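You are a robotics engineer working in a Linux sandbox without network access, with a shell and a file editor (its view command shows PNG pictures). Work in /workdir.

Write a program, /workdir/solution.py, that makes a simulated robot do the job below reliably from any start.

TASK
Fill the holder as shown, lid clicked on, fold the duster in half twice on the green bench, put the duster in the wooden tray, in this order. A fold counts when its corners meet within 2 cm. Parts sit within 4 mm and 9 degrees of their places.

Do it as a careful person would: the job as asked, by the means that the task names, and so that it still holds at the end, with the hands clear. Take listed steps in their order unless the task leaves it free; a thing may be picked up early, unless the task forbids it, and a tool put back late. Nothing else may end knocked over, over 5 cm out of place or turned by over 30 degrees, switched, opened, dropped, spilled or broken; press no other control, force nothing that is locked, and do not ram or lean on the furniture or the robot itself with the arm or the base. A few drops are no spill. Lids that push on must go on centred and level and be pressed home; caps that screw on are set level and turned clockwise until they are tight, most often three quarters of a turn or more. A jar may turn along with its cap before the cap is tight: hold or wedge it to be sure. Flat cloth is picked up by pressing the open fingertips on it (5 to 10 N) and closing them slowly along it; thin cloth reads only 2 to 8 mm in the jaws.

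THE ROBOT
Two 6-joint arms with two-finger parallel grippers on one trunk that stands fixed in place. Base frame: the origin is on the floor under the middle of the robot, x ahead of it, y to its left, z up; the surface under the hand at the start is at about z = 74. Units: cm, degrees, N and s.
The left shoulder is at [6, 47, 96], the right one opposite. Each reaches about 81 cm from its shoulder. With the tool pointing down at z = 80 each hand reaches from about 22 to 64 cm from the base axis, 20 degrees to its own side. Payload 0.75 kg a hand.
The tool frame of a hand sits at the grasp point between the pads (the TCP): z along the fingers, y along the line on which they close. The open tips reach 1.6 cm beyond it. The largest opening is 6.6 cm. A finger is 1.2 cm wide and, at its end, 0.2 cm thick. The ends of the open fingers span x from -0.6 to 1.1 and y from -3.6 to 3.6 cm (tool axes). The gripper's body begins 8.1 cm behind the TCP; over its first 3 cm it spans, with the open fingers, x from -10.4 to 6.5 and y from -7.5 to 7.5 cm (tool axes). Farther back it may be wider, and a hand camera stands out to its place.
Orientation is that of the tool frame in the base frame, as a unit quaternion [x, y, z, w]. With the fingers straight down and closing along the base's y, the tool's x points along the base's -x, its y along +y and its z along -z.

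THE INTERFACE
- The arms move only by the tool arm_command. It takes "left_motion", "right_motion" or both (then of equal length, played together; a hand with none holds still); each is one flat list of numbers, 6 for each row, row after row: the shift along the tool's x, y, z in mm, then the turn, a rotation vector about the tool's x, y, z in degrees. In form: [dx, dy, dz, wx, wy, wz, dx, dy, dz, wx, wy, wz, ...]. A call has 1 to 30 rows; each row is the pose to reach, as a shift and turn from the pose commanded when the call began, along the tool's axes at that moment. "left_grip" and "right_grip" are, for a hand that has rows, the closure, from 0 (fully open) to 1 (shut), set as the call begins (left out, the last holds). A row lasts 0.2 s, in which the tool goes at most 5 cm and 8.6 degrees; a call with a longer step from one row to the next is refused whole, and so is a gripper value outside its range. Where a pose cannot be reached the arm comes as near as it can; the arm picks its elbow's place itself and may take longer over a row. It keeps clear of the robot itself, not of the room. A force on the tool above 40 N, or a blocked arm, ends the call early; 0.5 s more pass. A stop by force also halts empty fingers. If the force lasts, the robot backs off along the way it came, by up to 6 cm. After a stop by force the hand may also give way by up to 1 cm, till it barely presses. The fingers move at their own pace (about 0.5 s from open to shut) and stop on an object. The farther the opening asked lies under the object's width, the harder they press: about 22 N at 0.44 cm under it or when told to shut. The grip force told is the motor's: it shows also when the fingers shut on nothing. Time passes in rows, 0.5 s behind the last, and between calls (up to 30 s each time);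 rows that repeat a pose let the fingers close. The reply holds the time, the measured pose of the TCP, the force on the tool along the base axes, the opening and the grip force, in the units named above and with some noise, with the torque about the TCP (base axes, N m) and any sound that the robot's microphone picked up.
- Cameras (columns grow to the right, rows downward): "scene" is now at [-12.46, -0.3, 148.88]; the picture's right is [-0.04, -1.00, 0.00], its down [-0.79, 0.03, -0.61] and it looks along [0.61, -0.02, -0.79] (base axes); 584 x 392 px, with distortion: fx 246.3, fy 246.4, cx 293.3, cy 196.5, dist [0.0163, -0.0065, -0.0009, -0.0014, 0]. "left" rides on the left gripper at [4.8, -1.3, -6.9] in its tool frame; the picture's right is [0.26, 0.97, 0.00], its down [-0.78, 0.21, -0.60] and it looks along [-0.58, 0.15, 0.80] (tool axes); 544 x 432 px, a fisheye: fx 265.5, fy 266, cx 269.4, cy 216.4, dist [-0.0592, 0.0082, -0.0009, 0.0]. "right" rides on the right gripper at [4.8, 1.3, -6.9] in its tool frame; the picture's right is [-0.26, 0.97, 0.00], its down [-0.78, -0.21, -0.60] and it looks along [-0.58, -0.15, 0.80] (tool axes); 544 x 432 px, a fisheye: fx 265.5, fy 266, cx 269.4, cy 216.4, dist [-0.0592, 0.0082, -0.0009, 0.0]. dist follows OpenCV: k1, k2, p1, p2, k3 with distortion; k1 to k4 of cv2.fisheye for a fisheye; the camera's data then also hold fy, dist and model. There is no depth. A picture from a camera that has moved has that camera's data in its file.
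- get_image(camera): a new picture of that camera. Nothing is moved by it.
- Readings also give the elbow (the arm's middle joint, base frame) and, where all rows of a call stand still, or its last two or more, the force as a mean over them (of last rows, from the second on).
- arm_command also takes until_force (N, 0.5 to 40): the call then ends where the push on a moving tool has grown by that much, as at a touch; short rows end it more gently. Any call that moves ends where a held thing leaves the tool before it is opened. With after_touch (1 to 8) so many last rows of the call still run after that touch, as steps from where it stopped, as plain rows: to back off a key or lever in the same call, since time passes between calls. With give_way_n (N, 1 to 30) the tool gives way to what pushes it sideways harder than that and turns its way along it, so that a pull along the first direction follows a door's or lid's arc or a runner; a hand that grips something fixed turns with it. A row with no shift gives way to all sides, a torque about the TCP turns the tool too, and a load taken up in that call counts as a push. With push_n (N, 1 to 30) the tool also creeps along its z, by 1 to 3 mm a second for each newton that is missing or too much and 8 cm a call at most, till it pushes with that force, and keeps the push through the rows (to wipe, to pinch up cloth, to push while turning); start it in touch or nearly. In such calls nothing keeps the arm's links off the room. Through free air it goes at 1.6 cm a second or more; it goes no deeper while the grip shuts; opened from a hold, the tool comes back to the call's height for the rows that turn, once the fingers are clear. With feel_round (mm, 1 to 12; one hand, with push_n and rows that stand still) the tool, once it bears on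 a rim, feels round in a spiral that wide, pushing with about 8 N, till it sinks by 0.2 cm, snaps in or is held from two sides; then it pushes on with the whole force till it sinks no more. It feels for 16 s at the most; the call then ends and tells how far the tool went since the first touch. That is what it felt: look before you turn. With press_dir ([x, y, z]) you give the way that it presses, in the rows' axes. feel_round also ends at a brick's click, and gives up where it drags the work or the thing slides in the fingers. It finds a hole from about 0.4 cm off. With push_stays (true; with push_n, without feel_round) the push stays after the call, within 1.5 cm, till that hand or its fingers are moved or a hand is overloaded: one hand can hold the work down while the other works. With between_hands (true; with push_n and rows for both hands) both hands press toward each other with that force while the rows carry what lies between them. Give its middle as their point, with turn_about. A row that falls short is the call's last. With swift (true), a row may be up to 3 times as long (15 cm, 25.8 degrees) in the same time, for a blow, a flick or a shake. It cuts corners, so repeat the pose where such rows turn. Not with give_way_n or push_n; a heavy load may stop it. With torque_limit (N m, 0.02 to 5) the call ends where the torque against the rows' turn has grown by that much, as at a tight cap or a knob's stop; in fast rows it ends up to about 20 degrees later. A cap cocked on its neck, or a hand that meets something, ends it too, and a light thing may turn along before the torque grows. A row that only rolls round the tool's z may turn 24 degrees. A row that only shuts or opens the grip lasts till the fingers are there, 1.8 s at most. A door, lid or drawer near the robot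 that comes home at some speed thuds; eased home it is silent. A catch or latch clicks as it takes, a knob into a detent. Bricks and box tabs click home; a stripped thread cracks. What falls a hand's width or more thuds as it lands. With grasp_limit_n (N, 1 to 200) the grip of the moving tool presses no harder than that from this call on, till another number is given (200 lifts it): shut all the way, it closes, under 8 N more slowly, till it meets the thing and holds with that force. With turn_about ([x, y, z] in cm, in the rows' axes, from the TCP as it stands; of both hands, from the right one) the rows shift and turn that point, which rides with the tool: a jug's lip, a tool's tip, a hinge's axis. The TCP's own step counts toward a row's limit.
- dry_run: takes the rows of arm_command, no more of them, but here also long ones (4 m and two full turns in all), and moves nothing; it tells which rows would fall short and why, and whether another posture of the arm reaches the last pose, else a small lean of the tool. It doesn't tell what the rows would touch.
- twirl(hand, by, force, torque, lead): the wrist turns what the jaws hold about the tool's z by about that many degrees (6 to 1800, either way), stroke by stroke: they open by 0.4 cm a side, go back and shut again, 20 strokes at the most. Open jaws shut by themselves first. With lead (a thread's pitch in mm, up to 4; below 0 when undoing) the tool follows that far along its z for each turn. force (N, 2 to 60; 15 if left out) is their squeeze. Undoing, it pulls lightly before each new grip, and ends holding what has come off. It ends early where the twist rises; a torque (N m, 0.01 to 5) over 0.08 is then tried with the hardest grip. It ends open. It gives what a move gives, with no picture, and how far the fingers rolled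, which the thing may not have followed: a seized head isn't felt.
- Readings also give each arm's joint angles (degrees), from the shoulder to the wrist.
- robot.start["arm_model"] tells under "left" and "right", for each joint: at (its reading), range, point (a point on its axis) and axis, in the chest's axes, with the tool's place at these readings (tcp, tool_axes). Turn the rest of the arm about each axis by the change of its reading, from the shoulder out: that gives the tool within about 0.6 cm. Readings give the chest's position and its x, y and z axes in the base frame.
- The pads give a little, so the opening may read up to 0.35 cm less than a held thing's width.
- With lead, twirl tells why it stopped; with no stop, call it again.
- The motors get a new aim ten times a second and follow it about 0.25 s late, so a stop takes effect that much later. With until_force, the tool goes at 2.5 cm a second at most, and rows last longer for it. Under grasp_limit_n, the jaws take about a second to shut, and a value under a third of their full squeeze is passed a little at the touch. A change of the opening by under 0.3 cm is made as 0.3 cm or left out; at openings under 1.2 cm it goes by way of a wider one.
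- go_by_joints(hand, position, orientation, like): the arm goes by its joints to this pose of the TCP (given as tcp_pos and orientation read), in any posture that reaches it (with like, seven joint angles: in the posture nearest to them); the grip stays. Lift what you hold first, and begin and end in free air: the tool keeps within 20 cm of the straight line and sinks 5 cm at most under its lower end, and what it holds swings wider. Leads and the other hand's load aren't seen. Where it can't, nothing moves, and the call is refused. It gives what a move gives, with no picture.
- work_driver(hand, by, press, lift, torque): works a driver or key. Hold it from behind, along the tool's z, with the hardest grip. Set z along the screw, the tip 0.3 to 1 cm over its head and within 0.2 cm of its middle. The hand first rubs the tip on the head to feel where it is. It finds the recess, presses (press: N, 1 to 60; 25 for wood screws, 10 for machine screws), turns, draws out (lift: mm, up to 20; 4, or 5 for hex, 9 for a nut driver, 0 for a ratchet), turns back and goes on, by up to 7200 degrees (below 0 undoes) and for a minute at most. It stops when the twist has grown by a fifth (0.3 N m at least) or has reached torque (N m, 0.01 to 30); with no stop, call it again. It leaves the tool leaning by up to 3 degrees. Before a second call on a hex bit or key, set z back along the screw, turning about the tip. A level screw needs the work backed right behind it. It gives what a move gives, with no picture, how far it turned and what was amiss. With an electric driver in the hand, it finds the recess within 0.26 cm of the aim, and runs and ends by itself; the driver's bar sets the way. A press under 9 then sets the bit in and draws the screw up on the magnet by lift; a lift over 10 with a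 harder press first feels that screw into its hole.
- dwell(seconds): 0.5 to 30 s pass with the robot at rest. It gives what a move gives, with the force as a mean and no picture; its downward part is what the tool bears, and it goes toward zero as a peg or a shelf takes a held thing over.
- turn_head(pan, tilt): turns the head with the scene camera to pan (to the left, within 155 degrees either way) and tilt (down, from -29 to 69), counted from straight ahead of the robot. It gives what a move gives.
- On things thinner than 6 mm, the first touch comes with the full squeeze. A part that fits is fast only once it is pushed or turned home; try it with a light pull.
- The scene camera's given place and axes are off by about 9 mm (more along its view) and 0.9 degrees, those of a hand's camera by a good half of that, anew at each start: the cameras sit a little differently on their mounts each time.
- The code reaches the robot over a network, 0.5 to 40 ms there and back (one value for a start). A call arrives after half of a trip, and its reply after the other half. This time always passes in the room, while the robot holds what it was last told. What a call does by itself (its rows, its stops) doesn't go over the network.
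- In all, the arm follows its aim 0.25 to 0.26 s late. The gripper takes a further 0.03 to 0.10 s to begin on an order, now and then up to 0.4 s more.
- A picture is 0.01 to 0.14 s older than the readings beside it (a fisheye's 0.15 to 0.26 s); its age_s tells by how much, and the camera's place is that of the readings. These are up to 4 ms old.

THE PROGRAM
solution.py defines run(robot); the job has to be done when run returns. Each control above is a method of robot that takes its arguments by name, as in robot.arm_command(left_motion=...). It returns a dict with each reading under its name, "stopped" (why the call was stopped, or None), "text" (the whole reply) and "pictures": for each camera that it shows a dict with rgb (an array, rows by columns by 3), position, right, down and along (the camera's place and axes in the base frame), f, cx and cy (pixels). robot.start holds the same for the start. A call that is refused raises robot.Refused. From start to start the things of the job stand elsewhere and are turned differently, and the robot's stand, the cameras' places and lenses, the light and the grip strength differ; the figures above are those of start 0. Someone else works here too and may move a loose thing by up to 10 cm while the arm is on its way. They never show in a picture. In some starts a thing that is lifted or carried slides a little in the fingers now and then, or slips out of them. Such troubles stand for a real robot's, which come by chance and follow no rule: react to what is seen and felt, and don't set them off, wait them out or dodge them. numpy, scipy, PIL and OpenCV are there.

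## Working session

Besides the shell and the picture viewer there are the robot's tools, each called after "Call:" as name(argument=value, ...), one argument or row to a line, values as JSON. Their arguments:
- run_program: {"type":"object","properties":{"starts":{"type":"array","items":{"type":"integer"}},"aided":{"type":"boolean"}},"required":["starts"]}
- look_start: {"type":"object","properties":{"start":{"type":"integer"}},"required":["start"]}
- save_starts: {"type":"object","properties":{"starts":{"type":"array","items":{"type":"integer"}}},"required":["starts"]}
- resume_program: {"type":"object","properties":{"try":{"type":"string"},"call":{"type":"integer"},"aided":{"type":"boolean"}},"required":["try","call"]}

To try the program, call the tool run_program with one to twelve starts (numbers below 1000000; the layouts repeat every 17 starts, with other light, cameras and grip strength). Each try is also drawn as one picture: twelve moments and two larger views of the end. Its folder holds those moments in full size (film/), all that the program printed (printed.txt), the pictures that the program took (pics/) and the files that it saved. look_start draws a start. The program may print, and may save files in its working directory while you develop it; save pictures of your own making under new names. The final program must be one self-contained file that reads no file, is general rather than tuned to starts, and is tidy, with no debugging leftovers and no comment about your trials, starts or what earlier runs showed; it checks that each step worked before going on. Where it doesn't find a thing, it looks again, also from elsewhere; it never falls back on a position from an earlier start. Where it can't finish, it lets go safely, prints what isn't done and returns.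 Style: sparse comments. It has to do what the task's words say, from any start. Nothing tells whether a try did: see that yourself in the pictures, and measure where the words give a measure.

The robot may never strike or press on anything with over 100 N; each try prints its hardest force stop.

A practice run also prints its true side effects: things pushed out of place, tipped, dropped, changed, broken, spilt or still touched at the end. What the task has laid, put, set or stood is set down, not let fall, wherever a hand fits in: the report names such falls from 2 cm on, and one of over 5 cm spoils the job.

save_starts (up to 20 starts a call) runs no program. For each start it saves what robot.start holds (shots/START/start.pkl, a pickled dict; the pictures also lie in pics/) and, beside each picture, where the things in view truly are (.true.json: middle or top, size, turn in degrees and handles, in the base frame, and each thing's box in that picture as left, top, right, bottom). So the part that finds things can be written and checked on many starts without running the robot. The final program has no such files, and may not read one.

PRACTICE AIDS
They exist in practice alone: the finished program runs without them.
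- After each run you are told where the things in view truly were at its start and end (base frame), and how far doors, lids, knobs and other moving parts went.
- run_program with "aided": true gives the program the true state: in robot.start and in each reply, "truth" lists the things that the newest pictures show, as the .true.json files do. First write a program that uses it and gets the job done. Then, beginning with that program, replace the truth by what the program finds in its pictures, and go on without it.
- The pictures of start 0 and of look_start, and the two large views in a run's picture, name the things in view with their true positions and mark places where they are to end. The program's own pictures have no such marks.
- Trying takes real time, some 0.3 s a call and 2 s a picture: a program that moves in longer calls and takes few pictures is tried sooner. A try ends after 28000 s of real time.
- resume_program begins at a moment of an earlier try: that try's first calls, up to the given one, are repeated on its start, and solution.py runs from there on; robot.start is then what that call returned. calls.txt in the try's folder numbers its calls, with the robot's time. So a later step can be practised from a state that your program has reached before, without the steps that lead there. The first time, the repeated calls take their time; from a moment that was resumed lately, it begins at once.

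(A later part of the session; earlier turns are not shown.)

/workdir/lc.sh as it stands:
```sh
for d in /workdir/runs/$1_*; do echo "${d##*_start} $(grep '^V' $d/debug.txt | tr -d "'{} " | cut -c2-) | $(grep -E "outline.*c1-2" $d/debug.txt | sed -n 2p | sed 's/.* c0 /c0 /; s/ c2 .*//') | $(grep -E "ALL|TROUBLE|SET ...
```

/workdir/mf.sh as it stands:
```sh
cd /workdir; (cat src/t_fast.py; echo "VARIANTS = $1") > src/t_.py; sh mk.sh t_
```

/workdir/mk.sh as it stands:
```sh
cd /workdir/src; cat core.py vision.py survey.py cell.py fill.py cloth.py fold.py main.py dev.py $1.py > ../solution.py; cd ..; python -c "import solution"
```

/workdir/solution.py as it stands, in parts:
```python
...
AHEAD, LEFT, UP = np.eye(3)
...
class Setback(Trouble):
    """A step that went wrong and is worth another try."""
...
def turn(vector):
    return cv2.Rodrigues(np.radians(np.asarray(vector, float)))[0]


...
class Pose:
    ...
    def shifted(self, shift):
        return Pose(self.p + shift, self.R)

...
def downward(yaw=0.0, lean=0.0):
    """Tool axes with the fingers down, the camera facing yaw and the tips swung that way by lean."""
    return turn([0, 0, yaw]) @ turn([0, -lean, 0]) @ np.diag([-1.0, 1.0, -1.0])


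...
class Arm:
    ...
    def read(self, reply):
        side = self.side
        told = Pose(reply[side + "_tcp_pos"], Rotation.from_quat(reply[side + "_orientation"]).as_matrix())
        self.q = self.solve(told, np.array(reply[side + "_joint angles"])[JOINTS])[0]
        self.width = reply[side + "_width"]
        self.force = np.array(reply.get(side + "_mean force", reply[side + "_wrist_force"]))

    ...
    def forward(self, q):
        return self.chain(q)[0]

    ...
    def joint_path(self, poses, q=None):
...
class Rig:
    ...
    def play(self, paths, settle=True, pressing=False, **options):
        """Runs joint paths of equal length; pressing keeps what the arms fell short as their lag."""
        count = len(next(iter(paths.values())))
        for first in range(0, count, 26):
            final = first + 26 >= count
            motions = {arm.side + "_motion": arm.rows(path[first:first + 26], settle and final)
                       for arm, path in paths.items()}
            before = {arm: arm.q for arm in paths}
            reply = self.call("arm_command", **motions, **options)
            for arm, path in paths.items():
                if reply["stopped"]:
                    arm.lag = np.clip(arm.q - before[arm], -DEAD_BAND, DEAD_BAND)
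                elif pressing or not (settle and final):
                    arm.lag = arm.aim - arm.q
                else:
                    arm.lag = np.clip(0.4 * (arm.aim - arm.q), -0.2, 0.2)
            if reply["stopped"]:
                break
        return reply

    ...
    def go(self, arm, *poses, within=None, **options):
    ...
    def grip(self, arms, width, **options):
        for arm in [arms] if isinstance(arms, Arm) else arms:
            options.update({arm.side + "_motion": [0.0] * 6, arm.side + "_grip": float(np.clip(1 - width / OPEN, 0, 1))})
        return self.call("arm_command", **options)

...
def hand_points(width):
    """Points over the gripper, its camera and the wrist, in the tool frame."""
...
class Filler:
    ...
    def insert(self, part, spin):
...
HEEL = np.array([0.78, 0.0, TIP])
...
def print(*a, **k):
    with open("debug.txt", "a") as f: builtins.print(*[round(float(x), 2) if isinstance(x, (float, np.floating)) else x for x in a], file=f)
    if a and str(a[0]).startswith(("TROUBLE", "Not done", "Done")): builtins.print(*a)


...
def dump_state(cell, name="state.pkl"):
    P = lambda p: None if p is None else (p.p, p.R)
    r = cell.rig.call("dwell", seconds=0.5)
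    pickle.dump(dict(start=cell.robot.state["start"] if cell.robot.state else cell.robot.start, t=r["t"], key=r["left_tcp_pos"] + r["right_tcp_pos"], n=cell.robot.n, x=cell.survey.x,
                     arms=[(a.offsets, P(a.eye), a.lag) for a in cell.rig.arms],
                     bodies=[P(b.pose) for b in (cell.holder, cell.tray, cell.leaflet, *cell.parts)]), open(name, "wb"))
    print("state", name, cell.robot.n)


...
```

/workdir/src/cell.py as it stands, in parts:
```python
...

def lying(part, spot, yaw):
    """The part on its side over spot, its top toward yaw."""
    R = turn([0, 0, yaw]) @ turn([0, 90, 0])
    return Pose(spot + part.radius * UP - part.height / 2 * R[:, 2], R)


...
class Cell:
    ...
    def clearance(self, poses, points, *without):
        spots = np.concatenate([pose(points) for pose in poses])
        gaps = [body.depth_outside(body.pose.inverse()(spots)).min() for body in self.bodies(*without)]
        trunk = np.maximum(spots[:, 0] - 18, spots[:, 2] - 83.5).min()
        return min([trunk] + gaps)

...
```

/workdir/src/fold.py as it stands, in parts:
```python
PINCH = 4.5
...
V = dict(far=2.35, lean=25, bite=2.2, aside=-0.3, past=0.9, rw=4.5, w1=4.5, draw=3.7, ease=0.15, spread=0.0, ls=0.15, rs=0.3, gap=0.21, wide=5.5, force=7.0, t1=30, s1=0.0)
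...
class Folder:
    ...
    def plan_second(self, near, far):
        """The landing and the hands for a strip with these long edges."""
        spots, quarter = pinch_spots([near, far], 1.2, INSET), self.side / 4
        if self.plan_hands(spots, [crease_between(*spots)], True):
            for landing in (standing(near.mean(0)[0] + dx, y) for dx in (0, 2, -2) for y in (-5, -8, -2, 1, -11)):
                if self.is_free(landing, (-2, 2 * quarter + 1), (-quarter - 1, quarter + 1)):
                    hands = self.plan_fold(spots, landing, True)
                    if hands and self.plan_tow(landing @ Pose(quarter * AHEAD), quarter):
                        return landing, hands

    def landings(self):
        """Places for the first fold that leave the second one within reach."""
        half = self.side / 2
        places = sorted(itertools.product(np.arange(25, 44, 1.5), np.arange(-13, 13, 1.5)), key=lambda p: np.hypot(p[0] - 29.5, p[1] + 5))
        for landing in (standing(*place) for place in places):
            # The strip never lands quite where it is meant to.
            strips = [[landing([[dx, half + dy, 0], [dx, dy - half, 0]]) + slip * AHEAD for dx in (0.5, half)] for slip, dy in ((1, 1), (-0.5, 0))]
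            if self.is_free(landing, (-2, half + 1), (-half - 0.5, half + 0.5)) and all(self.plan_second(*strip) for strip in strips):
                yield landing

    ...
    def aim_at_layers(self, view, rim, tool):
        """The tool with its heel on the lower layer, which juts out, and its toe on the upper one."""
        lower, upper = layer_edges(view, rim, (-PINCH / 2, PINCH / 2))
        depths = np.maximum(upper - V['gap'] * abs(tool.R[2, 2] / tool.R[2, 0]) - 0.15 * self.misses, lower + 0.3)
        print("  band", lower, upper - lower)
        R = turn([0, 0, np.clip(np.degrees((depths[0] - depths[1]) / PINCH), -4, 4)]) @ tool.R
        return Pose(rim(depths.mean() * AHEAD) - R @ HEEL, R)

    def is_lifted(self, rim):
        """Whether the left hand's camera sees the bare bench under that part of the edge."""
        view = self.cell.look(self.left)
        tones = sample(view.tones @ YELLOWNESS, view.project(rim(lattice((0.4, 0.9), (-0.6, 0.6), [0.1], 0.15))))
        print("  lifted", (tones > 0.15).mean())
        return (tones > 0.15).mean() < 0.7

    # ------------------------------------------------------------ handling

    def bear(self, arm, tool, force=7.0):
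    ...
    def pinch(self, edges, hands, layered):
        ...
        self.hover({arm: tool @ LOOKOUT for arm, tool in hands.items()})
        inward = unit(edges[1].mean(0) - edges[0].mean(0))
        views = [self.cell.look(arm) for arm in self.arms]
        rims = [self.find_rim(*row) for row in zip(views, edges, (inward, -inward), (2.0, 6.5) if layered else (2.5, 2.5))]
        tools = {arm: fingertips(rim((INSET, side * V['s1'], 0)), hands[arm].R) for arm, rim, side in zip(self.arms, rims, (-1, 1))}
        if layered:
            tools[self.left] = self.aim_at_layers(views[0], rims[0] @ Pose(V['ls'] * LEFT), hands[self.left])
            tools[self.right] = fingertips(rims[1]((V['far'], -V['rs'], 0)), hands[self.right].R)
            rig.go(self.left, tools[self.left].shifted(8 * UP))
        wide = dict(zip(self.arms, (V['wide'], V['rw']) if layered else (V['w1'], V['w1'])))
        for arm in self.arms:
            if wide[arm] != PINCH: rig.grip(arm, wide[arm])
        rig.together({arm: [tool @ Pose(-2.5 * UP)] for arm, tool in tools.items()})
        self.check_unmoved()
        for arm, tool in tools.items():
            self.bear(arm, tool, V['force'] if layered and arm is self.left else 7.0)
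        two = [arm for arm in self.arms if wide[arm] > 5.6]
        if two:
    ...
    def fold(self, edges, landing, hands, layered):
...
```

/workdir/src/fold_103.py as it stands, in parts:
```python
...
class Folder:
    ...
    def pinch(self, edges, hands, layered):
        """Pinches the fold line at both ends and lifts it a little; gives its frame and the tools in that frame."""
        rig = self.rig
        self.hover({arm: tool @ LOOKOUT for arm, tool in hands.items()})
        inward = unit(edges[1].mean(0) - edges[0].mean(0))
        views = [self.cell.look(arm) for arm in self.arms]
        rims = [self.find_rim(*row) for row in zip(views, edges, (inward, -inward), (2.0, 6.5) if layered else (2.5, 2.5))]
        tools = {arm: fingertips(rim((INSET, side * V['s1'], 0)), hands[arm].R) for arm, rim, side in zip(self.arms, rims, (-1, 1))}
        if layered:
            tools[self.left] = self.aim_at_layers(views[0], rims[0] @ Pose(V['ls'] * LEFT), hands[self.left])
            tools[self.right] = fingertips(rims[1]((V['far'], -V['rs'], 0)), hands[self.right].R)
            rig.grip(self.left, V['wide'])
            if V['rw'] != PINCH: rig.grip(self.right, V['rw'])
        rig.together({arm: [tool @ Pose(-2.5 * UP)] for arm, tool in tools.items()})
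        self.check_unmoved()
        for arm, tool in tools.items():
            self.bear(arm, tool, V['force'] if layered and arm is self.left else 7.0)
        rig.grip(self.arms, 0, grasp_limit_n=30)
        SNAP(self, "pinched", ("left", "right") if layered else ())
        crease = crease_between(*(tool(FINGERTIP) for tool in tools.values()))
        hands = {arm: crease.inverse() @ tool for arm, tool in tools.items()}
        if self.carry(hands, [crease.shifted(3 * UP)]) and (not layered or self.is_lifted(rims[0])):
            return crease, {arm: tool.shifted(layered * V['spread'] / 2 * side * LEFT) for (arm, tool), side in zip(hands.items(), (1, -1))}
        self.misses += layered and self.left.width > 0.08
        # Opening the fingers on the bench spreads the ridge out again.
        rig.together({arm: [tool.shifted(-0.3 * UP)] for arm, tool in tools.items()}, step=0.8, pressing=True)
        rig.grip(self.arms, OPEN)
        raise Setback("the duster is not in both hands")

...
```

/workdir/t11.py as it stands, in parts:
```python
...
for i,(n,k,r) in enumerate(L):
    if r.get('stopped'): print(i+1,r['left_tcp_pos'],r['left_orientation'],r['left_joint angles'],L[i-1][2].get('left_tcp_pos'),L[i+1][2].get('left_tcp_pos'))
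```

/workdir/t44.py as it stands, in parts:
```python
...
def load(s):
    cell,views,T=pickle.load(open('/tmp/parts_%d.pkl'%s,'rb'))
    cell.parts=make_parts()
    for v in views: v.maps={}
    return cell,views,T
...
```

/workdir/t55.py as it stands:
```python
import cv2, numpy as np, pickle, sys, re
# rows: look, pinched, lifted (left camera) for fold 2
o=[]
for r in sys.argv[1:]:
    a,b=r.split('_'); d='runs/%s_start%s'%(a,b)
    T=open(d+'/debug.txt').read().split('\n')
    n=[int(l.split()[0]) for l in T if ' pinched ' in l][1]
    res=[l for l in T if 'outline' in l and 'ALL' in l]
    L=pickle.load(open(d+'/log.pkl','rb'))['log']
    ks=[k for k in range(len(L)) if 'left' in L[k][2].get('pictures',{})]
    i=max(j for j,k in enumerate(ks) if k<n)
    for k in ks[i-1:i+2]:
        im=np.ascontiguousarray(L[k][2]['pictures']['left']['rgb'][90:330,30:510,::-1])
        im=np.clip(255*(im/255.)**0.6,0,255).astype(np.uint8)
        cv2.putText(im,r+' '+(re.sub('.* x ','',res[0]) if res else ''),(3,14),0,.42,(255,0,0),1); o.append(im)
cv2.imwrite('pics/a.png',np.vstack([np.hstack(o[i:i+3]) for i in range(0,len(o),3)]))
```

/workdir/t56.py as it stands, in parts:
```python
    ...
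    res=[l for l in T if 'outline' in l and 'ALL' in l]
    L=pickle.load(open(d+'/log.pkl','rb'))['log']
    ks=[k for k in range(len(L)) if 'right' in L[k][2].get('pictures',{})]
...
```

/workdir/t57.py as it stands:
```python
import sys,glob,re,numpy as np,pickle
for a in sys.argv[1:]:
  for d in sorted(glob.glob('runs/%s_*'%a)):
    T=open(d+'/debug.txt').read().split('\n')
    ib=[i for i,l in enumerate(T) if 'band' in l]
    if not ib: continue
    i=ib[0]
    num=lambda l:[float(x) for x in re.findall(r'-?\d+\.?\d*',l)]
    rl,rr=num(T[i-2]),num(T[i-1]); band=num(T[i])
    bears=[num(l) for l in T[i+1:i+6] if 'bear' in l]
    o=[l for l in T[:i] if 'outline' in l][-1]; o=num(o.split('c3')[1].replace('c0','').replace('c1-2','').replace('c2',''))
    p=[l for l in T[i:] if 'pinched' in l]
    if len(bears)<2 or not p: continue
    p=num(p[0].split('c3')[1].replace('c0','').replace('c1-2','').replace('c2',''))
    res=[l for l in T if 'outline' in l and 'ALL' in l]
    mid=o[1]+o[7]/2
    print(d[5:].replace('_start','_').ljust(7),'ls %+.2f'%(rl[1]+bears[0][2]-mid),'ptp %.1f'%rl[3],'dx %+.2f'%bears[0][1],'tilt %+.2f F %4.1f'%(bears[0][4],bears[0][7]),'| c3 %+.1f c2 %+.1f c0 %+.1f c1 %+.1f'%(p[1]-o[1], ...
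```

```bash
cd /workdir; python t55.py 104_12 104_13 104_38 104_42; sed -n '/band/,/lifted/p' runs/104_start12/debug.txt | cut -c1-120;  sed -n '/band/,/lifted/p' runs/104_start13/debug.txt | cut -c1-120; grep -m3 -A0 "out of reach" runs/104_start9/debug.txt | cut -c1-200;  grep -m1 -B3 band runs/104_start9/debug.txt
```

```text
  band [0.26 0.1 ] [1.45 1.79]
   bear 1 [ 0.07 -0.04  0.39] tilt 0.11 F [-0.5   0.04  6.62]
   bear 1 [0.01 0.15 0.17] tilt 0.13 F [-0.4   0.55  8.31]
52 eased c3 27.5 10 c0 0.2 1.6 c1-2 -0.2 0.7 c2 0 -30
55 pinched c3 27.2 8.4 c0 0.4 1.7 c1-2 -0.5 2.7 c2 -0.1 -25.5 w 0.24 0.41
  lifted 0.0
  band [0.25 0.17] [1.51 1.77]
   bear 0 [-0.02  0.02  0.12] tilt 0.03 F [-0.89  0.96  6.55]
   bear 0 [-0.08  0.14  0.16] tilt 0.03 F [-1.94 -1.25  6.98]
48 eased c3 27.4 13.0 c0 -0.1 1.0 c1-2 0.4 0 c2 0.8 -30.6
51 pinched c3 27.3 11.6 c0 0.4 1.5 c1-2 0.6 0.3 c2 1.4 -29.3 w 0.26 0.53
  lifted 0.0
   #40 {'left hand out of reach, approached as far as the arm can': "row 6 (row 6: the arm would meet the robot's body; short by 1.0 cm and 0.0 degrees)"} 
   #42 {'left hand out of reach, approached as far as the arm can': "row 1 (row 1: the arm would meet the robot's body; short by 2.3 cm and 0.0 degrees)"} 
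   #43 {'left hand out of reach, approached as far as the arm can': "row 1 (row 1: the arm would meet the robot's body; short by 2.4 cm and 0.0 degrees)"} 
plan [0. 0. 0.] [28.37 -5.   74.  ] [(-1, 25), (-1, 0)]
  rim [27.18 -5.03] ends 2 0.25
  rim [44.64 -5.13] ends 2 0.24
  band [0.18 0.09] [1.68 1.95]
```

View /workdir/pics/a.png

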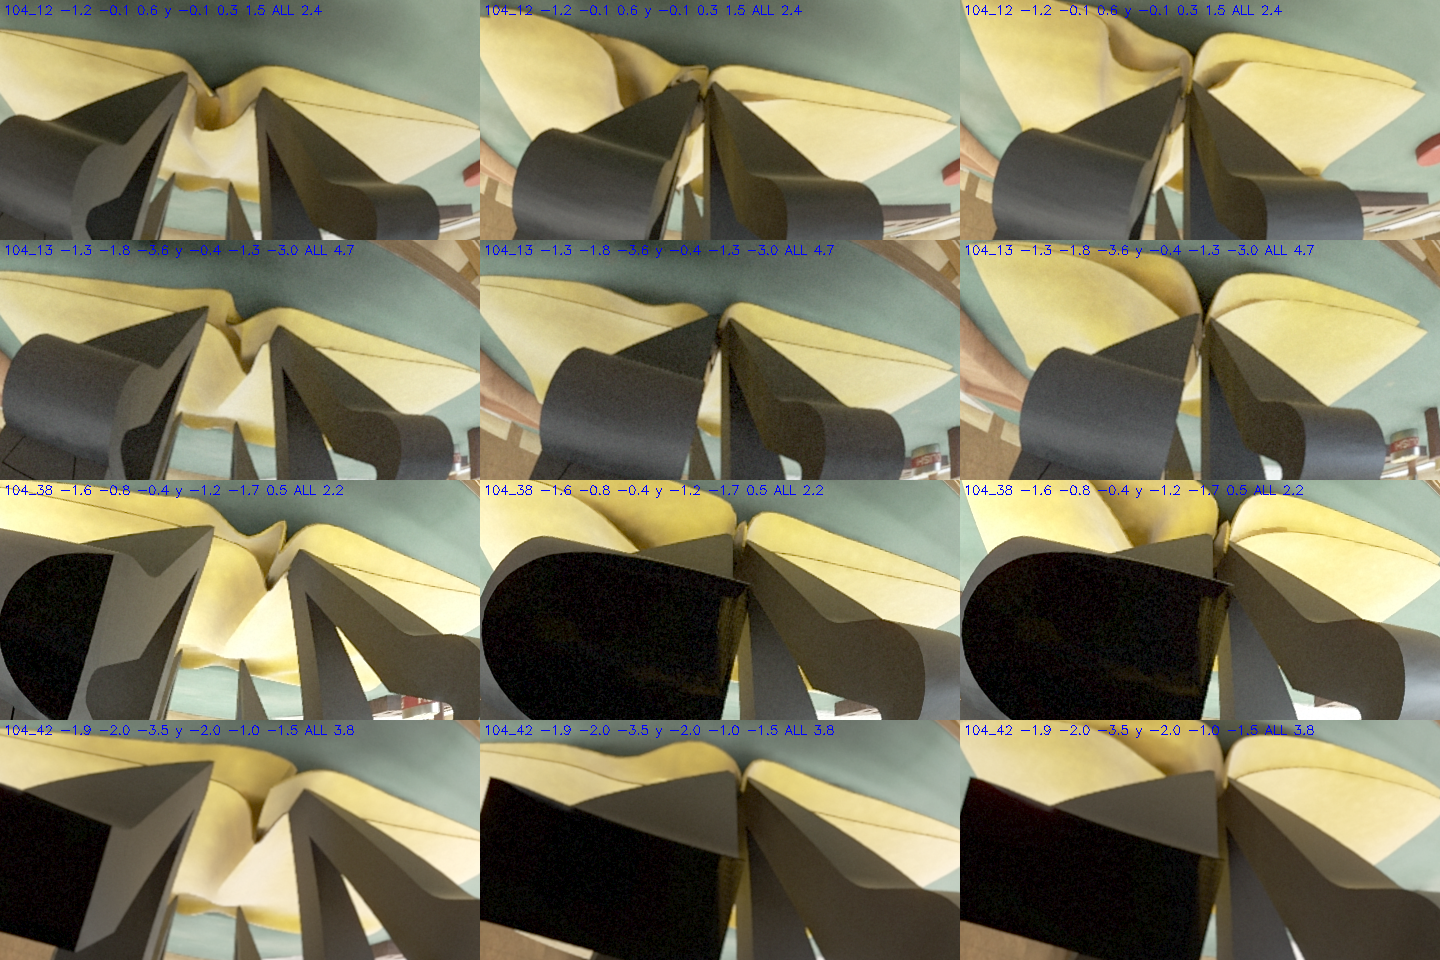

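```bash
cd /workdir; cat > t58.py <<'E'
import pickle,numpy as np,glob,builtins
from solution import *
P=builtins.print
H=hand_points(5.5)
for r in sorted(glob.glob('runs/10[1-4]_*')):
    L=pickle.load(open(r+'/log.pkl','rb'))['log']
    best=(99,)
    hit=[]
    for k,(n,kw,x) in enumerate(L):
        if n!='arm_command': continue
        p=Pose(x['left_tcp_pos'],Rotation.from_quat(x['left_orientation']).as_matrix())
        s=p(H); c=np.maximum(s[:,0]-18,s[:,2]-83.5); i=c.argmin()
        body=any("robot's body" in str(v) for v in x.values())
        if body: hit.append((round(c[i],1),p.p,s[i]))
        elif c[i]<best[0] and not hit: best=(round(c[i],1),)
    P(r[5:].replace('_start','_'),best[0],*(hit[1] if len(hit)>1 else hit),end=' | ')
E
python t58.py
```

```text
101_13 1.1 | 101_14 2.2 | 101_3 1.2 | 101_37 0.7 | 101_4 1.3 | 101_42 1.5 | 101_47 1.7 | 101_8 1.7 | 102_12 1.9 | 102_13 1.4 | 102_14 2.0 | 102_3 1.5 | 102_37 1.3 | 102_38 2.2 | 102_4 1.3 | 102_41 1.9 | 102_42 1.2 | 102_47 2.3 | 102_8 1.4 | 102_9 1.9 | 103_12 1.9 | 103_13 0.9 | 103_14 1.8 | 103_3 1.0 | 103_37 1.3 | 103_38 0.7 | 103_4 0.9 | 103_41 1.6 | 103_42 1.3 | 103_47 1.5 | 103_8 1.1 | 103_9 2.6 -1.2 [26.06 -5.75 79.66] [16.81 -7.71 82.  ] | 104_12 2.1 | 104_13 1.3 | 104_14 1.7 | 104_3 0.7 | 104_37 1.1 | 104_38 0.8 | 104_4 0.6 | 104_42 2.8 (np.float64(0.5), array([27.19, -4.68, 78.2 ]), array([18.52, -1.65, 81.42])) | 104_44 0.8 | 104_47 1.2 | 104_8 0.7 | 104_9 2.8 -0.2 [27.03 -5.87 79.42] [17.75 -7.63 81.79] | 
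```

```bash
cd /workdir; cp src/fold_103.py src/fold.py; python - <<'E'
s=open('src/fold.py').read()
s=s.replace("""            if V['rw'] != PINCH: rig.grip(self.right, V['rw'])
""","""            rig.go(self.left, tools[self.left].shifted(8 * UP))
""")
a=s.index("        depths = np.maximum(upper - V['gap']"); b=s.index("    def is_lifted")
s=s[:a]+'''        print("  band", lower, upper - lower)
        for less in (0, 3, 6, 9, 12):
            R = turn(less * rim.R[:, 1]) @ tool.R
            depths = np.maximum(upper - V['gap'] * abs(R[2, 2] / R[2, 0]) - 0.15 * self.misses, lower + 0.3)
            R = turn([0, 0, np.clip(np.degrees((depths[0] - depths[1]) / PINCH), -4, 4)]) @ R
            aim = Pose(rim(depths.mean() * AHEAD) - R @ HEEL, R)
            # The robot keeps off its own body by what its motors read.
            if off_trunk(self.left.forward(self.left.joint_path([aim])[0])(self.hand)) > 1.0:
                print("  less", less) if less else None
                return aim
        raise Setback("the duster lies too near to the robot")

'''+s[b:]
s=s.replace("np.hypot(p[0] - 29.5, p[1] + 5)","np.hypot(p[0] - 30.3, p[1] + 5.2)").replace("np.arange(25, 44, 1.5), np.arange(-13, 13, 1.5)","np.arange(27.3, 44, 1.5), np.arange(-13, 13, 1.5)")
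s=s.replace("for dx in (0, 2, -2) for y in (-5","for dx in (-0.7, 1.3, -2.5) for y in (-5")
s=s.replace("rs=0.3,","rs=0.15,").replace(" rw=4.5,","")
open('src/fold.py','w').write(s)
s=open('src/cell.py').read()
s=s.replace("""        trunk = np.maximum(spots[:, 0] - 18, spots[:, 2] - 83.5).min()
        return min([trunk] + gaps)""","""        return min([off_trunk(spots)] + gaps)""")
s=s.replace("""def lying(part""","""def off_trunk(points):
    return np.maximum(points[:, 0] - 18, points[:, 2] - 83.5).min()


def lying(part""")
open('src/cell.py','w').write(s)
E
sh mf.sh "[((0,2,7,35,36,34,9,12,37,38,42,44), dict(wide=5.4,ls=0.1))]"; python - <<'E'
import sys; sys.path.insert(0,'/workdir')
from solution import *
import builtins
builtins.print((turn(5*LEFT)@downward(0,25)).round(2), downward(0,20).round(2))
E
```

```text
[[-0.94  0.    0.34]
 [ 0.    1.    0.  ]
 [-0.34  0.   -0.94]] [[-0.94  0.    0.34]
 [ 0.    1.    0.  ]
 [-0.34  0.   -0.94]]
```

Call:
run_program(
  starts=[0,2,7,35,36,34,9,12,37,38,42,44],
  aided=true,
)

```text
start 0: the program ran to its end; ended at 203 s after 98 calls; force stops 0; side effects: none; picture: runs/105_start0/film.png
truly, at the start (base frame, cm): polish tin middle [42.6, 28.0, 76.1], turned -127.0 degrees; lemon oil bottle middle [49.0, 45.1, 78.7], turned 162.0 degrees; round wax brush middle [49.6, 22.2, 79.6], turned -173.0 degrees; pale filler stick middle [43.6, 42.2, 77.1], turned 76.0 degrees; dark filler stick middle [29.1, 27.3, 77.1], turned -91.0 degrees; red lid middle [39.0, 18.1, 74.6], turned 103.0 degrees; duster middle [49.1, -3.8, 74.0], its own corners [[31.6, 14.1, 74.1], [31.5, -20.2, 74.1], [65.7, -21.0, 74.1], [65.8, 13.4, 74.1]], 100% lying open; green bench top [65.0, -3.0, 74.0],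 turned -90.0 degrees; wooden tray top [45.5, -36.4, 74.5], turned -105.0 degrees; wooden tray middle [45.5, -36.4, 75.5], turned -105.0 degrees; leaflet middle [80.7, 25.6, 87.3], turned -107.0 degrees
truly, at the end (base frame, cm): polish tin middle [42.6, 28.0, 76.1], turned -127.0 degrees; lemon oil bottle middle [49.0, 45.1, 78.7], turned 162.0 degrees; round wax brush middle [49.6, 22.2, 79.6], turned -173.0 degrees; pale filler stick middle [43.6, 42.2, 77.1], turned 76.0 degrees; dark filler stick middle [29.1, 27.3, 77.1], turned -91.0 degrees; red lid middle [39.0, 18.1, 74.6], turned 103.0 degrees; duster middle [46.0, -36.7, 74.9], its own corners [[56.8, -31.3, 74.6], [55.5, -32.4, 74.9], [56.1, -31.2, 74.8], [55.9, -30.7, 74.7]], 26% lying open; green bench top [65.0, -3.0, 74.0], turned -90.0 degrees; wooden tray top [45.5, -36.4, 74.5], turned -105.0 degrees; wooden tray middle [45.5, -36.4, 75.5], turned -105.0 degrees

start 2: the program ran to its end; ended at 9 s after 4 calls; force stops 0; side effects: none; picture: runs/105_start2/film.png
truly, at the start (base frame, cm): polish tin middle [53.2, 21.0, 76.1], turned 99.0 degrees; lemon oil bottle middle [38.3, 22.6, 78.7], turned 89.0 degrees; round wax brush middle [40.6, 45.1, 79.6], turned -74.0 degrees; pale filler stick middle [47.9, 21.5, 77.1], turned 169.0 degrees; dark filler stick middle [48.9, 38.5, 77.1], turned 12.0 degrees; red lid middle [37.9, 31.0, 74.6], turned 60.0 degrees; duster middle [56.7, -9.5, 74.0], its own corners [[38.9, 8.1, 74.1], [39.5, -26.3, 74.1], [73.6, -26.3, 74.1], [73.1, 8.0, 74.1]], 100% lying open; green bench top [70.0, -8.0, 74.0], turned -90.0 degrees; wooden tray top [47.2, -46.2, 74.5], turned -80.0 degrees
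truly, at the end (base frame, cm): polish tin middle [53.2, 21.0, 76.1], turned 99.0 degrees; lemon oil bottle middle [38.3, 22.6, 78.7], turned 89.0 degrees; round wax brush middle [40.6, 45.1, 79.6], turned -74.0 degrees; pale filler stick middle [47.9, 21.5, 77.1], turned 169.0 degrees; dark filler stick middle [48.9, 38.5, 77.1], turned 12.0 degrees; red lid middle [37.9, 31.0, 74.6], turned 60.0 degrees; duster middle [56.7, -9.5, 74.0], its own corners [[38.9, 8.1, 74.1], [39.5, -26.3, 74.1], [73.6, -26.3, 74.1], [73.1, 8.0, 74.1]], 100% lying open; green bench top [70.0, -8.0, 74.0], turned -90.0 degrees; wooden tray top [47.2, -46.2, 74.5], turned -80.0 degrees; wooden tray middle [47.2, -46.2, 75.5], turned -80.0 degrees
TROUBLE the duster lies where the hands can't fold it

start 7: the program ran to its end; ended at 213 s after 90 calls; force stops 0; side effects: none; picture: runs/105_start7/film.png
truly, at the start (base frame, cm): polish tin middle [41.7, 12.3, 76.1], turned 31.0 degrees; lemon oil bottle middle [36.5, 31.3, 78.7], turned -80.0 degrees; round wax brush middle [49.4, 38.6, 79.6], turned 31.0 degrees; pale filler stick middle [48.8, 17.7, 77.1], turned -63.0 degrees; dark filler stick middle [40.7, 42.2, 77.1], turned 78.0 degrees; red lid middle [29.4, 21.4, 74.6], turned -35.0 degrees; duster middle [45.6, -12.7, 74.0], its own corners [[30.1, 7.0, 74.1], [26.4, -27.2, 74.1], [60.3, -31.5, 74.1], [64.0, 2.6, 74.1]], 100% lying open; green bench top [65.0, -13.0, 74.0], turned -90.0 degrees; wooden tray top [41.0, -50.3, 74.5], turned -83.0 degrees; leaflet middle [76.7, 17.8, 87.3], turned -96.0 degrees
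truly, at the end (base frame, cm): polish tin middle [46.2, 15.0, 76.6], turned 41.0 degrees; lemon oil bottle middle [36.5, 31.3, 78.7], turned -80.0 degrees; round wax brush middle [49.4, 38.6, 79.6], turned 31.0 degrees; pale filler stick middle [48.8, 17.7, 77.1], turned -63.0 degrees; dark filler stick middle [40.7, 42.2, 77.1], turned 78.0 degrees; red lid middle [29.4, 21.4, 74.6], turned -35.0 degrees; duster middle [41.5, -50.0, 74.8], its own corners [[50.2, -42.0, 74.6], [49.1, -41.9, 74.9], [49.0, -41.4, 74.8], [48.9, -41.4, 74.7]], 27% lying open; green bench top [65.0, -13.0, 74.0], turned -90.0 degrees; wooden tray top [41.0, -50.3, 74.5], turned -83.0 degrees; wooden tray middle [41.0, -50.3, 75.5], turned -83.0 degrees

start 35: the program ran to its end; ended at 214 s after 96 calls; force stops 0; side effects: none; picture: runs/105_start35/film.png
truly, at the start (base frame, cm): polish tin middle [43.2, 41.5, 76.1], turned 173.0 degrees; lemon oil bottle middle [53.6, 24.0, 78.7], turned 21.0 degrees; round wax brush middle [43.6, 18.5, 79.6], turned 106.0 degrees; pale filler stick middle [43.3, 31.1, 77.1], turned -120.0 degrees; dark filler stick middle [36.4, 28.2, 77.1], turned -25.0 degrees; red lid middle [35.8, 20.1, 74.6], turned -146.0 degrees; duster middle [55.4, -4.8, 74.0], its own corners [[37.5, 12.7, 74.1], [38.3, -21.7, 74.1], [72.4, -21.5, 74.1], [71.6, 12.8, 74.1]], 100% lying open; green bench top [70.0, -8.0, 74.0], turned -90.0 degrees; wooden tray top [57.9, -45.8, 74.5], turned -88.0 degrees
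truly, at the end (base frame, cm): polish tin middle [43.2, 41.5, 76.1], turned 173.0 degrees; lemon oil bottle middle [53.6, 24.0, 78.7], turned 21.0 degrees; round wax brush middle [43.6, 18.5, 79.6], turned 106.0 degrees; pale filler stick middle [43.3, 31.1, 77.1], turned -120.0 degrees; dark filler stick middle [36.4, 28.2, 77.1], turned -25.0 degrees; red lid middle [35.8, 20.1, 74.6], turned -146.0 degrees; duster middle [58.5, -45.4, 74.8], its own corners [[67.3, -37.4, 74.6], [66.6, -37.4, 74.9], [66.0, -37.1, 74.8], [66.1, -36.8, 74.7]], 28% lying open; green bench top [70.0, -8.0, 74.0], turned -90.0 degrees; wooden tray top [57.9, -45.8, 74.5], turned -88.0 degrees; wooden tray middle [57.9, -45.8, 75.5], turned -88.0 degrees

start 36: the program ran to its end; ended at 9 s after 4 calls; force stops 0; side effects: none; picture: runs/105_start36/film.png
truly, at the start (base frame, cm): polish tin middle [53.2, 21.0, 76.1], turned 99.0 degrees; lemon oil bottle middle [38.3, 22.6, 78.7], turned 89.0 degrees; round wax brush middle [40.6, 45.1, 79.6], turned -74.0 degrees; pale filler stick middle [47.9, 21.5, 77.1], turned 169.0 degrees; dark filler stick middle [48.9, 38.5, 77.1], turned 12.0 degrees; red lid middle [37.9, 31.0, 74.6], turned 60.0 degrees; duster middle [56.7, -9.5, 74.0], its own corners [[38.9, 8.1, 74.1], [39.5, -26.3, 74.1], [73.6, -26.3, 74.1], [73.1, 8.0, 74.1]], 100% lying open; green bench top [70.0, -8.0, 74.0], turned -90.0 degrees; wooden tray top [47.2, -46.2, 74.5], turned -80.0 degrees; wooden tray middle [47.2, -46.2, 75.5], turned -80.0 degrees
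truly, at the end (base frame, cm): polish tin middle [53.2, 21.0, 76.1], turned 99.0 degrees; lemon oil bottle middle [38.3, 22.6, 78.7], turned 89.0 degrees; round wax brush middle [40.6, 45.1, 79.6], turned -74.0 degrees; pale filler stick middle [47.9, 21.5, 77.1], turned 169.0 degrees; dark filler stick middle [48.9, 38.5, 77.1], turned 12.0 degrees; red lid middle [37.9, 31.0, 74.6], turned 60.0 degrees; duster middle [56.7, -9.5, 74.0], its own corners [[38.9, 8.1, 74.1], [39.5, -26.3, 74.1], [73.6, -26.3, 74.1], [73.1, 8.0, 74.1]], 100% lying open; green bench top [70.0, -8.0, 74.0], turned -90.0 degrees; wooden tray top [47.2, -46.2, 74.5], turned -80.0 degrees; wooden tray middle [47.2, -46.2, 75.5], turned -80.0 degrees
TROUBLE the duster lies where the hands can't fold it

start 34: the program ran to its end; ended at 203 s after 95 calls; force stops 0; side effects: none; picture: runs/105_start34/film.png
truly, at the start (base frame, cm): polish tin middle [42.6, 28.0, 76.1], turned -127.0 degrees; lemon oil bottle middle [49.0, 45.1, 78.7], turned 162.0 degrees; round wax brush middle [49.6, 22.2, 79.6], turned -173.0 degrees; pale filler stick middle [43.6, 42.2, 77.1], turned 76.0 degrees; dark filler stick middle [29.1, 27.3, 77.1], turned -91.0 degrees; red lid middle [39.0, 18.1, 74.6], turned 103.0 degrees; duster middle [49.1, -3.8, 74.0], its own corners [[31.6, 14.1, 74.1], [31.5, -20.2, 74.1], [65.7, -21.0, 74.1], [65.8, 13.4, 74.1]], 100% lying open; green bench top [65.0, -3.0, 74.0], turned -90.0 degrees; wooden tray top [45.5, -36.4, 74.5], turned -105.0 degrees; leaflet middle [80.7, 25.6, 87.3], turned -107.0 degrees
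truly, at the end (base frame, cm): polish tin middle [42.6, 28.0, 76.1], turned -127.0 degrees; lemon oil bottle middle [49.0, 45.1, 78.7], turned 162.0 degrees; round wax brush middle [49.6, 22.2, 79.6], turned -173.0 degrees; pale filler stick middle [43.6, 42.2, 77.1], turned 76.0 degrees; dark filler stick middle [29.1, 27.3, 77.1], turned -91.0 degrees; red lid middle [39.0, 18.1, 74.6], turned 103.0 degrees; duster middle [46.8, -36.9, 74.8], its own corners [[58.7, -32.3, 74.6], [56.2, -33.3, 74.9], [56.4, -31.3, 74.8], [57.7, -32.0, 74.7]], 28% lying open; green bench top [65.0, -3.0, 74.0], turned -90.0 degrees; wooden tray top [45.5, -36.4, 74.5], turned -105.0 degrees; wooden tray middle [45.5, -36.4, 75.5], turned -105.0 degrees
TROUBLE the folded duster lies where the hand can't draw it into the tray

start 9: the program ran to its end; ended at 191 s after 92 calls; force stops 0; side effects: none; picture: runs/105_start9/film.png
truly, at the start (base frame, cm): polish tin middle [40.1, 29.4, 76.1], turned 36.0 degrees; lemon oil bottle middle [41.5, 17.8, 78.7], turned 180.0 degrees; round wax brush middle [41.0, 39.8, 79.6], turned -85.0 degrees; pale filler stick middle [32.5, 30.5, 77.1], turned -55.0 degrees; dark filler stick middle [47.7, 43.1, 77.1], turned 42.0 degrees; red lid middle [41.7, 47.8, 74.6], turned 80.0 degrees; duster middle [44.3, -3.4, 74.0], its own corners [[25.5, 13.2, 74.1], [28.0, -21.1, 74.1], [62.2, -19.3, 74.1], [59.7, 15.0, 74.1]], 100% lying open; green bench top [65.0, -3.0, 74.0], turned -90.0 degrees; wooden tray top [55.9, -44.2, 74.5], turned -75.0 degrees
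truly, at the end (base frame, cm): polish tin middle [40.1, 29.4, 76.1], turned 36.0 degrees; lemon oil bottle middle [41.5, 17.8, 78.7], turned 180.0 degrees; round wax brush middle [41.0, 39.8, 79.6], turned -85.0 degrees; pale filler stick middle [32.5, 30.5, 77.1], turned -55.0 degrees; dark filler stick middle [47.7, 43.1, 77.1], turned 42.0 degrees; red lid middle [41.7, 47.8, 74.6], turned 80.0 degrees; duster middle [56.5, -42.9, 75.0], its own corners [[63.4, -33.8, 74.6], [62.3, -34.2, 74.9], [64.2, -33.8, 74.7], [63.3, -33.7, 74.6]], 26% lying open; green bench top [65.0, -3.0, 74.0], turned -90.0 degrees; wooden tray top [55.9, -44.2, 74.5], turned -75.0 degrees; wooden tray middle [55.9, -44.2, 75.5], turned -75.0 degrees

start 12: the program ran to its end; ended at 166 s after 65 calls; force stops 0; side effects: none; picture: runs/105_start12/film.png
truly, at the start (base frame, cm): polish tin middle [27.4, 36.7, 76.1], turned -134.0 degrees; lemon oil bottle middle [26.7, 26.8, 78.7], turned 75.0 degrees; round wax brush middle [38.6, 44.1, 79.6], turned 120.0 degrees; pale filler stick middle [32.4, 51.0, 77.1], turned -79.0 degrees; dark filler stick middle [37.2, 35.7, 77.1], turned 15.0 degrees; red lid middle [31.7, 19.6, 74.6], turned 16.0 degrees; duster middle [40.2, -0.9, 74.0], its own corners [[23.2, 17.5, 74.1], [22.2, -16.9, 74.1], [56.4, -18.5, 74.1], [57.2, 15.8, 74.1]], 100% lying open; green bench top [60.0, -3.0, 74.0], turned -90.0 degrees; wooden tray top [51.3, -44.4, 74.5], turned -96.0 degrees
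truly, at the end (base frame, cm): polish tin middle [27.4, 36.7, 76.1], turned -134.0 degrees; lemon oil bottle middle [26.7, 26.8, 78.7], turned 75.0 degrees; round wax brush middle [38.6, 44.1, 79.6], turned 120.0 degrees; pale filler stick middle [32.4, 51.0, 77.1], turned -79.0 degrees; dark filler stick middle [37.2, 35.7, 77.1], turned 15.0 degrees; red lid middle [31.7, 19.6, 74.6], turned 16.0 degrees; duster middle [36.9, -9.1, 74.8], its own corners [[28.5, -1.7, 74.1], [27.0, -4.7, 74.3], [27.3, -2.6, 74.2], [27.5, -3.1, 74.1]], 25% lying open; green bench top [60.0, -3.0, 74.0], turned -90.0 degrees; wooden tray top [51.3, -44.4, 74.5], turned -96.0 degrees; wooden tray middle [51.3, -44.4, 75.5], turned -96.0 degrees
TROUBLE the folded duster lies where the hand can't draw it into the tray

start 37: the program ran to its end; ended at 198 s after 96 calls; force stops 0; side effects: none; picture: runs/105_start37/film.png
truly, at the start (base frame, cm): polish tin middle [36.4, 29.0, 76.1], turned -5.0 degrees; lemon oil bottle middle [26.7, 48.6, 78.7], turned 24.0 degrees; round wax brush middle [24.7, 40.5, 79.6], turned -137.0 degrees; pale filler stick middle [30.2, 33.5, 77.1], turned -83.0 degrees; dark filler stick middle [39.6, 57.8, 77.1], turned -53.0 degrees; red lid middle [27.3, 26.4, 74.6], turned 106.0 degrees; duster middle [39.9, 1.3, 74.0], its own corners [[20.8, 17.4, 74.1], [24.0, -16.8, 74.1], [58.1, -14.2, 74.1], [54.8, 20.0, 74.1]], 100% lying open; green bench top [60.0, 2.0, 74.0], turned -90.0 degrees; wooden tray top [47.4, -35.8, 74.5], turned -75.0 degrees
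truly, at the end (base frame, cm): polish tin middle [36.4, 29.0, 76.1], turned -5.0 degrees; lemon oil bottle middle [26.7, 48.6, 78.7], turned 24.0 degrees; round wax brush middle [24.7, 40.5, 79.6], turned -137.0 degrees; pale filler stick middle [30.2, 33.5, 77.1], turned -83.0 degrees; red lid middle [27.3, 26.4, 74.6], turned 106.0 degrees; duster middle [47.0, -35.5, 75.0], its own corners [[52.6, -25.6, 74.6], [51.6, -25.5, 74.9], [51.5, -25.3, 74.8], [52.3, -25.1, 74.7]], 27% lying open; green bench top [60.0, 2.0, 74.0], turned -90.0 degrees; wooden tray top [47.4, -35.8, 74.5], turned -75.0 degrees; wooden tray middle [47.4, -35.8, 75.5], turned -75.0 degrees

start 38: the program ran to its end; ended at 196 s after 90 calls; force stops 0; side effects: none; picture: runs/105_start38/film.png
truly, at the start (base frame, cm): polish tin middle [45.1, 20.2, 76.1], turned 174.0 degrees; lemon oil bottle middle [28.3, 36.7, 78.7], turned 114.0 degrees; round wax brush middle [55.0, 48.4, 79.6], turned 48.0 degrees; pale filler stick middle [42.3, 38.7, 77.1], turned -110.0 degrees; dark filler stick middle [47.3, 27.7, 77.1], turned 65.0 degrees; red lid middle [36.2, 23.6, 74.6], turned 104.0 degrees; duster middle [43.7, -6.0, 74.0], its own corners [[26.7, 12.4, 74.1], [25.7, -22.0, 74.1], [59.9, -23.6, 74.1], [60.7, 10.7, 74.1]], 100% lying open; green bench top [65.0, -3.0, 74.0], turned -90.0 degrees; wooden tray top [55.1, -39.1, 74.5], turned -94.0 degrees
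truly, at the end (base frame, cm): polish tin middle [45.1, 20.2, 76.1], turned 174.0 degrees; lemon oil bottle middle [28.3, 36.7, 78.7], turned 114.0 degrees; round wax brush middle [55.0, 48.4, 79.6], turned 48.0 degrees; pale filler stick middle [42.3, 38.7, 77.1], turned -110.0 degrees; dark filler stick middle [47.3, 27.7, 77.1], turned 65.0 degrees; red lid middle [36.2, 23.6, 74.6], turned 104.0 degrees; duster middle [55.2, -38.0, 74.8], its own corners [[65.6, -31.7, 74.6], [64.1, -31.3, 74.9], [64.4, -31.6, 74.7], [64.2, -31.2, 74.7]], 27% lying open; green bench top [65.0, -3.0, 74.0], turned -90.0 degrees; wooden tray top [55.1, -39.1, 74.5], turned -94.0 degrees; wooden tray middle [55.1, -39.1, 75.5], turned -94.0 degrees

start 42: the program ran to its end; ended at 189 s after 90 calls; force stops 0; side effects: none; picture: runs/105_start42/film.png
truly, at the start (base frame, cm): polish tin middle [40.7, 20.7, 76.1], turned -104.0 degrees; lemon oil bottle middle [41.3, 39.5, 78.7], turned -97.0 degrees; round wax brush middle [49.6, 29.5, 79.6], turned 103.0 degrees; pale filler stick middle [37.8, 32.3, 77.1], turned 117.0 degrees; dark filler stick middle [56.9, 46.0, 77.1], turned -82.0 degrees; red lid middle [29.5, 40.2, 74.6], turned 76.0 degrees; duster middle [47.6, -4.9, 74.0], its own corners [[30.5, 13.4, 74.1], [29.7, -20.9, 74.1], [63.8, -22.4, 74.1], [64.6, 11.9, 74.1]], 100% lying open; green bench top [65.0, -3.0, 74.0], turned -90.0 degrees; wooden tray top [55.9, -43.3, 74.5], turned -63.0 degrees
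truly, at the end (base frame, cm): polish tin middle [40.7, 20.7, 76.1], turned -104.0 degrees; lemon oil bottle middle [41.3, 39.5, 78.7], turned -97.0 degrees; round wax brush middle [49.6, 29.5, 79.6], turned 103.0 degrees; pale filler stick middle [37.8, 32.3, 77.1], turned 117.0 degrees; dark filler stick middle [56.9, 46.0, 77.1], turned -82.0 degrees; red lid middle [29.5, 40.2, 74.6], turned 76.0 degrees; duster middle [55.8, -41.8, 74.8], its own corners [[60.1, -30.2, 74.6], [58.1, -31.1, 74.9], [57.9, -31.0, 74.8], [58.6, -30.6, 74.7]], 28% lying open; green bench top [65.0, -3.0, 74.0], turned -90.0 degrees; wooden tray top [55.9, -43.3, 74.5], turned -63.0 degrees; wooden tray middle [55.9, -43.3, 75.5], turned -63.0 degrees

start 44: the program ran to its end; ended at 213 s after 94 calls; force stops 0; side effects: none; picture: runs/105_start44/film.png
truly, at the start (base frame, cm): polish tin middle [39.9, 10.6, 76.1], turned 103.0 degrees; lemon oil bottle middle [42.5, 20.4, 78.7], turned 161.0 degrees; round wax brush middle [31.6, 20.5, 79.6], turned 103.0 degrees; pale filler stick middle [33.5, 12.0, 77.1], turned -106.0 degrees; dark filler stick middle [31.2, 25.6, 77.1], turned -178.0 degrees; red lid middle [32.7, 31.7, 74.6], turned -170.0 degrees; duster middle [47.2, -11.3, 74.0], its own corners [[31.1, 7.9, 74.1], [28.5, -26.4, 74.1], [62.5, -29.6, 74.1], [65.1, 4.6, 74.1]], 100% lying open; green bench top [65.0, -13.0, 74.0], turned -90.0 degrees; wooden tray top [47.5, -51.8, 74.5], turned -89.0 degrees; wooden tray middle [47.5, -51.8, 75.5], turned -89.0 degrees
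truly, at the end (base frame, cm): polish tin middle [39.9, 10.6, 76.1], turned 104.0 degrees; lemon oil bottle middle [42.5, 20.4, 78.7], turned 161.0 degrees; round wax brush middle [31.6, 20.5, 79.6], turned 103.0 degrees; pale filler stick middle [33.5, 12.0, 77.1], turned -106.0 degrees; dark filler stick middle [31.2, 25.6, 77.1], turned -178.0 degrees; red lid middle [32.7, 31.7, 74.6], turned -170.0 degrees; duster middle [46.2, -51.6, 74.9], its own corners [[52.4, -43.6, 74.6], [55.5, -43.6, 74.7], [55.7, -42.5, 74.6], [51.9, -44.0, 74.6]], 29% lying open; green bench top [65.0, -13.0, 74.0], turned -90.0 degrees; wooden tray top [47.5, -51.8, 74.5], turned -89.0 degrees; wooden tray middle [47.5, -51.8, 75.5], turned -89.0 degrees
```

```bash
cd /workdir; sh lc.sh 105; python t57.py 105 | cut -c1-102
```

```text
0 wide:5.4,ls:0.1 | c0 -0.1 0.9 c1-2 -0.1 0.9 | x 0.5 0.8 0.1 y 0.3 1.1 1.9 ALL 1.9|x 0.3 1.7 0.4 y 1.0 0.1 0.3 ALL 1.8|inside 9.57 [-0.24  1.42] -2.06|
12 wide:5.4,ls:0.1 | c0 -0.3 0.9 c1-2 -0.2 0.8 | x 1.0 -0.5 -0.2 y 1.4 -1.6 0.5 ALL 3.4|TROUBLE the folded duster lies where the hand can't draw it into the tray|
2 wide:5.4,ls:0.1 |  | TROUBLE the duster lies where the hands can't fold it|
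34 wide:5.4,ls:0.1 | c0 -0.4 0.7 c1-2 0 0.6 | x 0.4 1.3 -0.2 y 1.0 -0.4 -0.7 ALL 1.8|x -0.1 1.7 -0.2 y 1.0 -0.9 -1.5 ALL 2.7|inside 12.54 [0.29 1.99] -6.75|TROUBLE the folded duster lies where the hand can't draw it into the tray|
35 wide:5.4,ls:0.1 | c0 -0.2 0.9 c1-2 -0.2 0.6 | x 0.8 1.0 0.3 y 1.1 1.3 0.5 ALL 1.6|x 0.6 0.6 0.3 y 1.2 0.5 -0.1 ALL 1.3|inside 9.51 [0.27 1.05] -2.5|
36 wide:5.4,ls:0.1 |  | TROUBLE the duster lies where the hands can't fold it|
37 wide:5.4,ls:0.1 | c0 -0.2 0.8 c1-2 -0.3 0.7 | x 0.5 0.2 -0.4 y 0.1 -0.8 -0.5 ALL 1.1|x 0.6 0.2 -0.1 y 0.1 -0.8 -0.8 ALL 1.2|inside 9.24 [0.16 0.08] 2.06|
38 wide:5.4,ls:0.1 | c0 -0.3 0.8 c1-2 -0.3 0.4 | x 0.3 0.2 0 y 1.3 0.5 1.2 ALL 1.3|x 0.2 0.1 0.4 y 1.5 -0.1 0.3 ALL 1.6|inside 10.14 [-0.59  0.71] -7.41|
42 wide:5.4,ls:0.1 | c0 -0.3 0.7 c1-2 -0.2 0.6 | x 0.9 0.6 -0.2 y 1.6 -0.6 -0.6 ALL 2.5|x 0.4 0.2 0 y 1.5 -0.7 -0.8 ALL 2.3|inside 9.7 [-0.3   1.02] -0.86|
44 wide:5.4,ls:0.1 | c0 0 0.7 c1-2 -0.1 0.7 | x -0.7 -0.4 -0.9 y 0 3.5 4.1 ALL 4.2|x -0.4 -0.3 -1.4 y 0.5 3.6 3.8 ALL 4.1|inside 10.1 [-1.16 -0.08] -4.68|
7 wide:5.4,ls:0.1 | c0 -0.3 0.7 c1-2 -0.1 0.5 | x 0.8 0.8 0.1 y 1.7 0.8 0.4 ALL 1.9|x 0.6 0.5 0 y 1.3 0.2 0.1 ALL 1.4|inside 9.7 [0.52 1.2 ] -4.94|
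9 wide:5.4,ls:0.1 | c0 -0.1 0.9 c1-2 0 0.9 | x 0.4 -0.4 0 y 0.3 0.1 2.1 ALL 2.1|x 0.1 0.4 0.2 y 0.1 -1.1 0.9 ALL 2.0|inside 11.27 [-0.22  2.04] -9.63|
105_0   ls +0.17 ptp 1.8 dx +0.07 tilt -0.17 F 10.4 | c3 -2.4 c2 +1.7 c0 -0.1 c1 -0.1 w 0.70 0.57 0.5 
105_12  ls -0.15 ptp 0.9 dx +0.00 tilt -0.22 F 10.3 | c3 -2.2 c2 +2.1 c0 -0.3 c1 +0.8 w 0.38 0.59 1.0 
105_34  ls +0.10 ptp 0.7 dx -0.07 tilt -0.21 F 11.0 | c3 -2.0 c2 +2.4 c0 -0.3 c1 +0.0 w 0.64 0.17 0.4 
105_35  ls +0.18 ptp 0.3 dx +0.00 tilt -0.01 F  7.3 | c3 -1.7 c2 +2.1 c0 -0.2 c1 +0.2 w 0.67 0.17 0.8 
105_37  ls -0.04 ptp 1.2 dx +0.11 tilt -0.22 F  8.1 | c3 -1.9 c2 +2.0 c0 -0.4 c1 -0.1 w 0.35 0.19 0.5 
105_38  ls +0.25 ptp 1.0 dx -0.09 tilt +0.05 F  8.0 | c3 -1.8 c2 +2.2 c0 -0.1 c1 -0.1 w 0.23 0.56 0.3 
105_42  ls +0.69 ptp 0.2 dx +0.00 tilt +0.08 F  6.7 | c3 -2.0 c2 +2.0 c0 +0.1 c1 +0.1 w 0.74 0.74 0.9 
105_44  ls +1.29 ptp 2.6 dx +0.02 tilt +0.00 F  6.4 | c3 -0.9 c2 +4.3 c0 +0.0 c1 +0.5 w 0.21 0.19 -0.7
105_7   ls +0.20 ptp 0.2 dx -0.10 tilt +0.08 F  8.2 | c3 -2.0 c2 +1.9 c0 +0.1 c1 +0.1 w 0.57 0.20 0.8 
105_9   ls +0.18 ptp 0.0 dx -0.04 tilt +0.01 F  5.2 | c3 -1.9 c2 +2.5 c0 -0.2 c1 +0.5 w 0.22 0.20 0.4 
```

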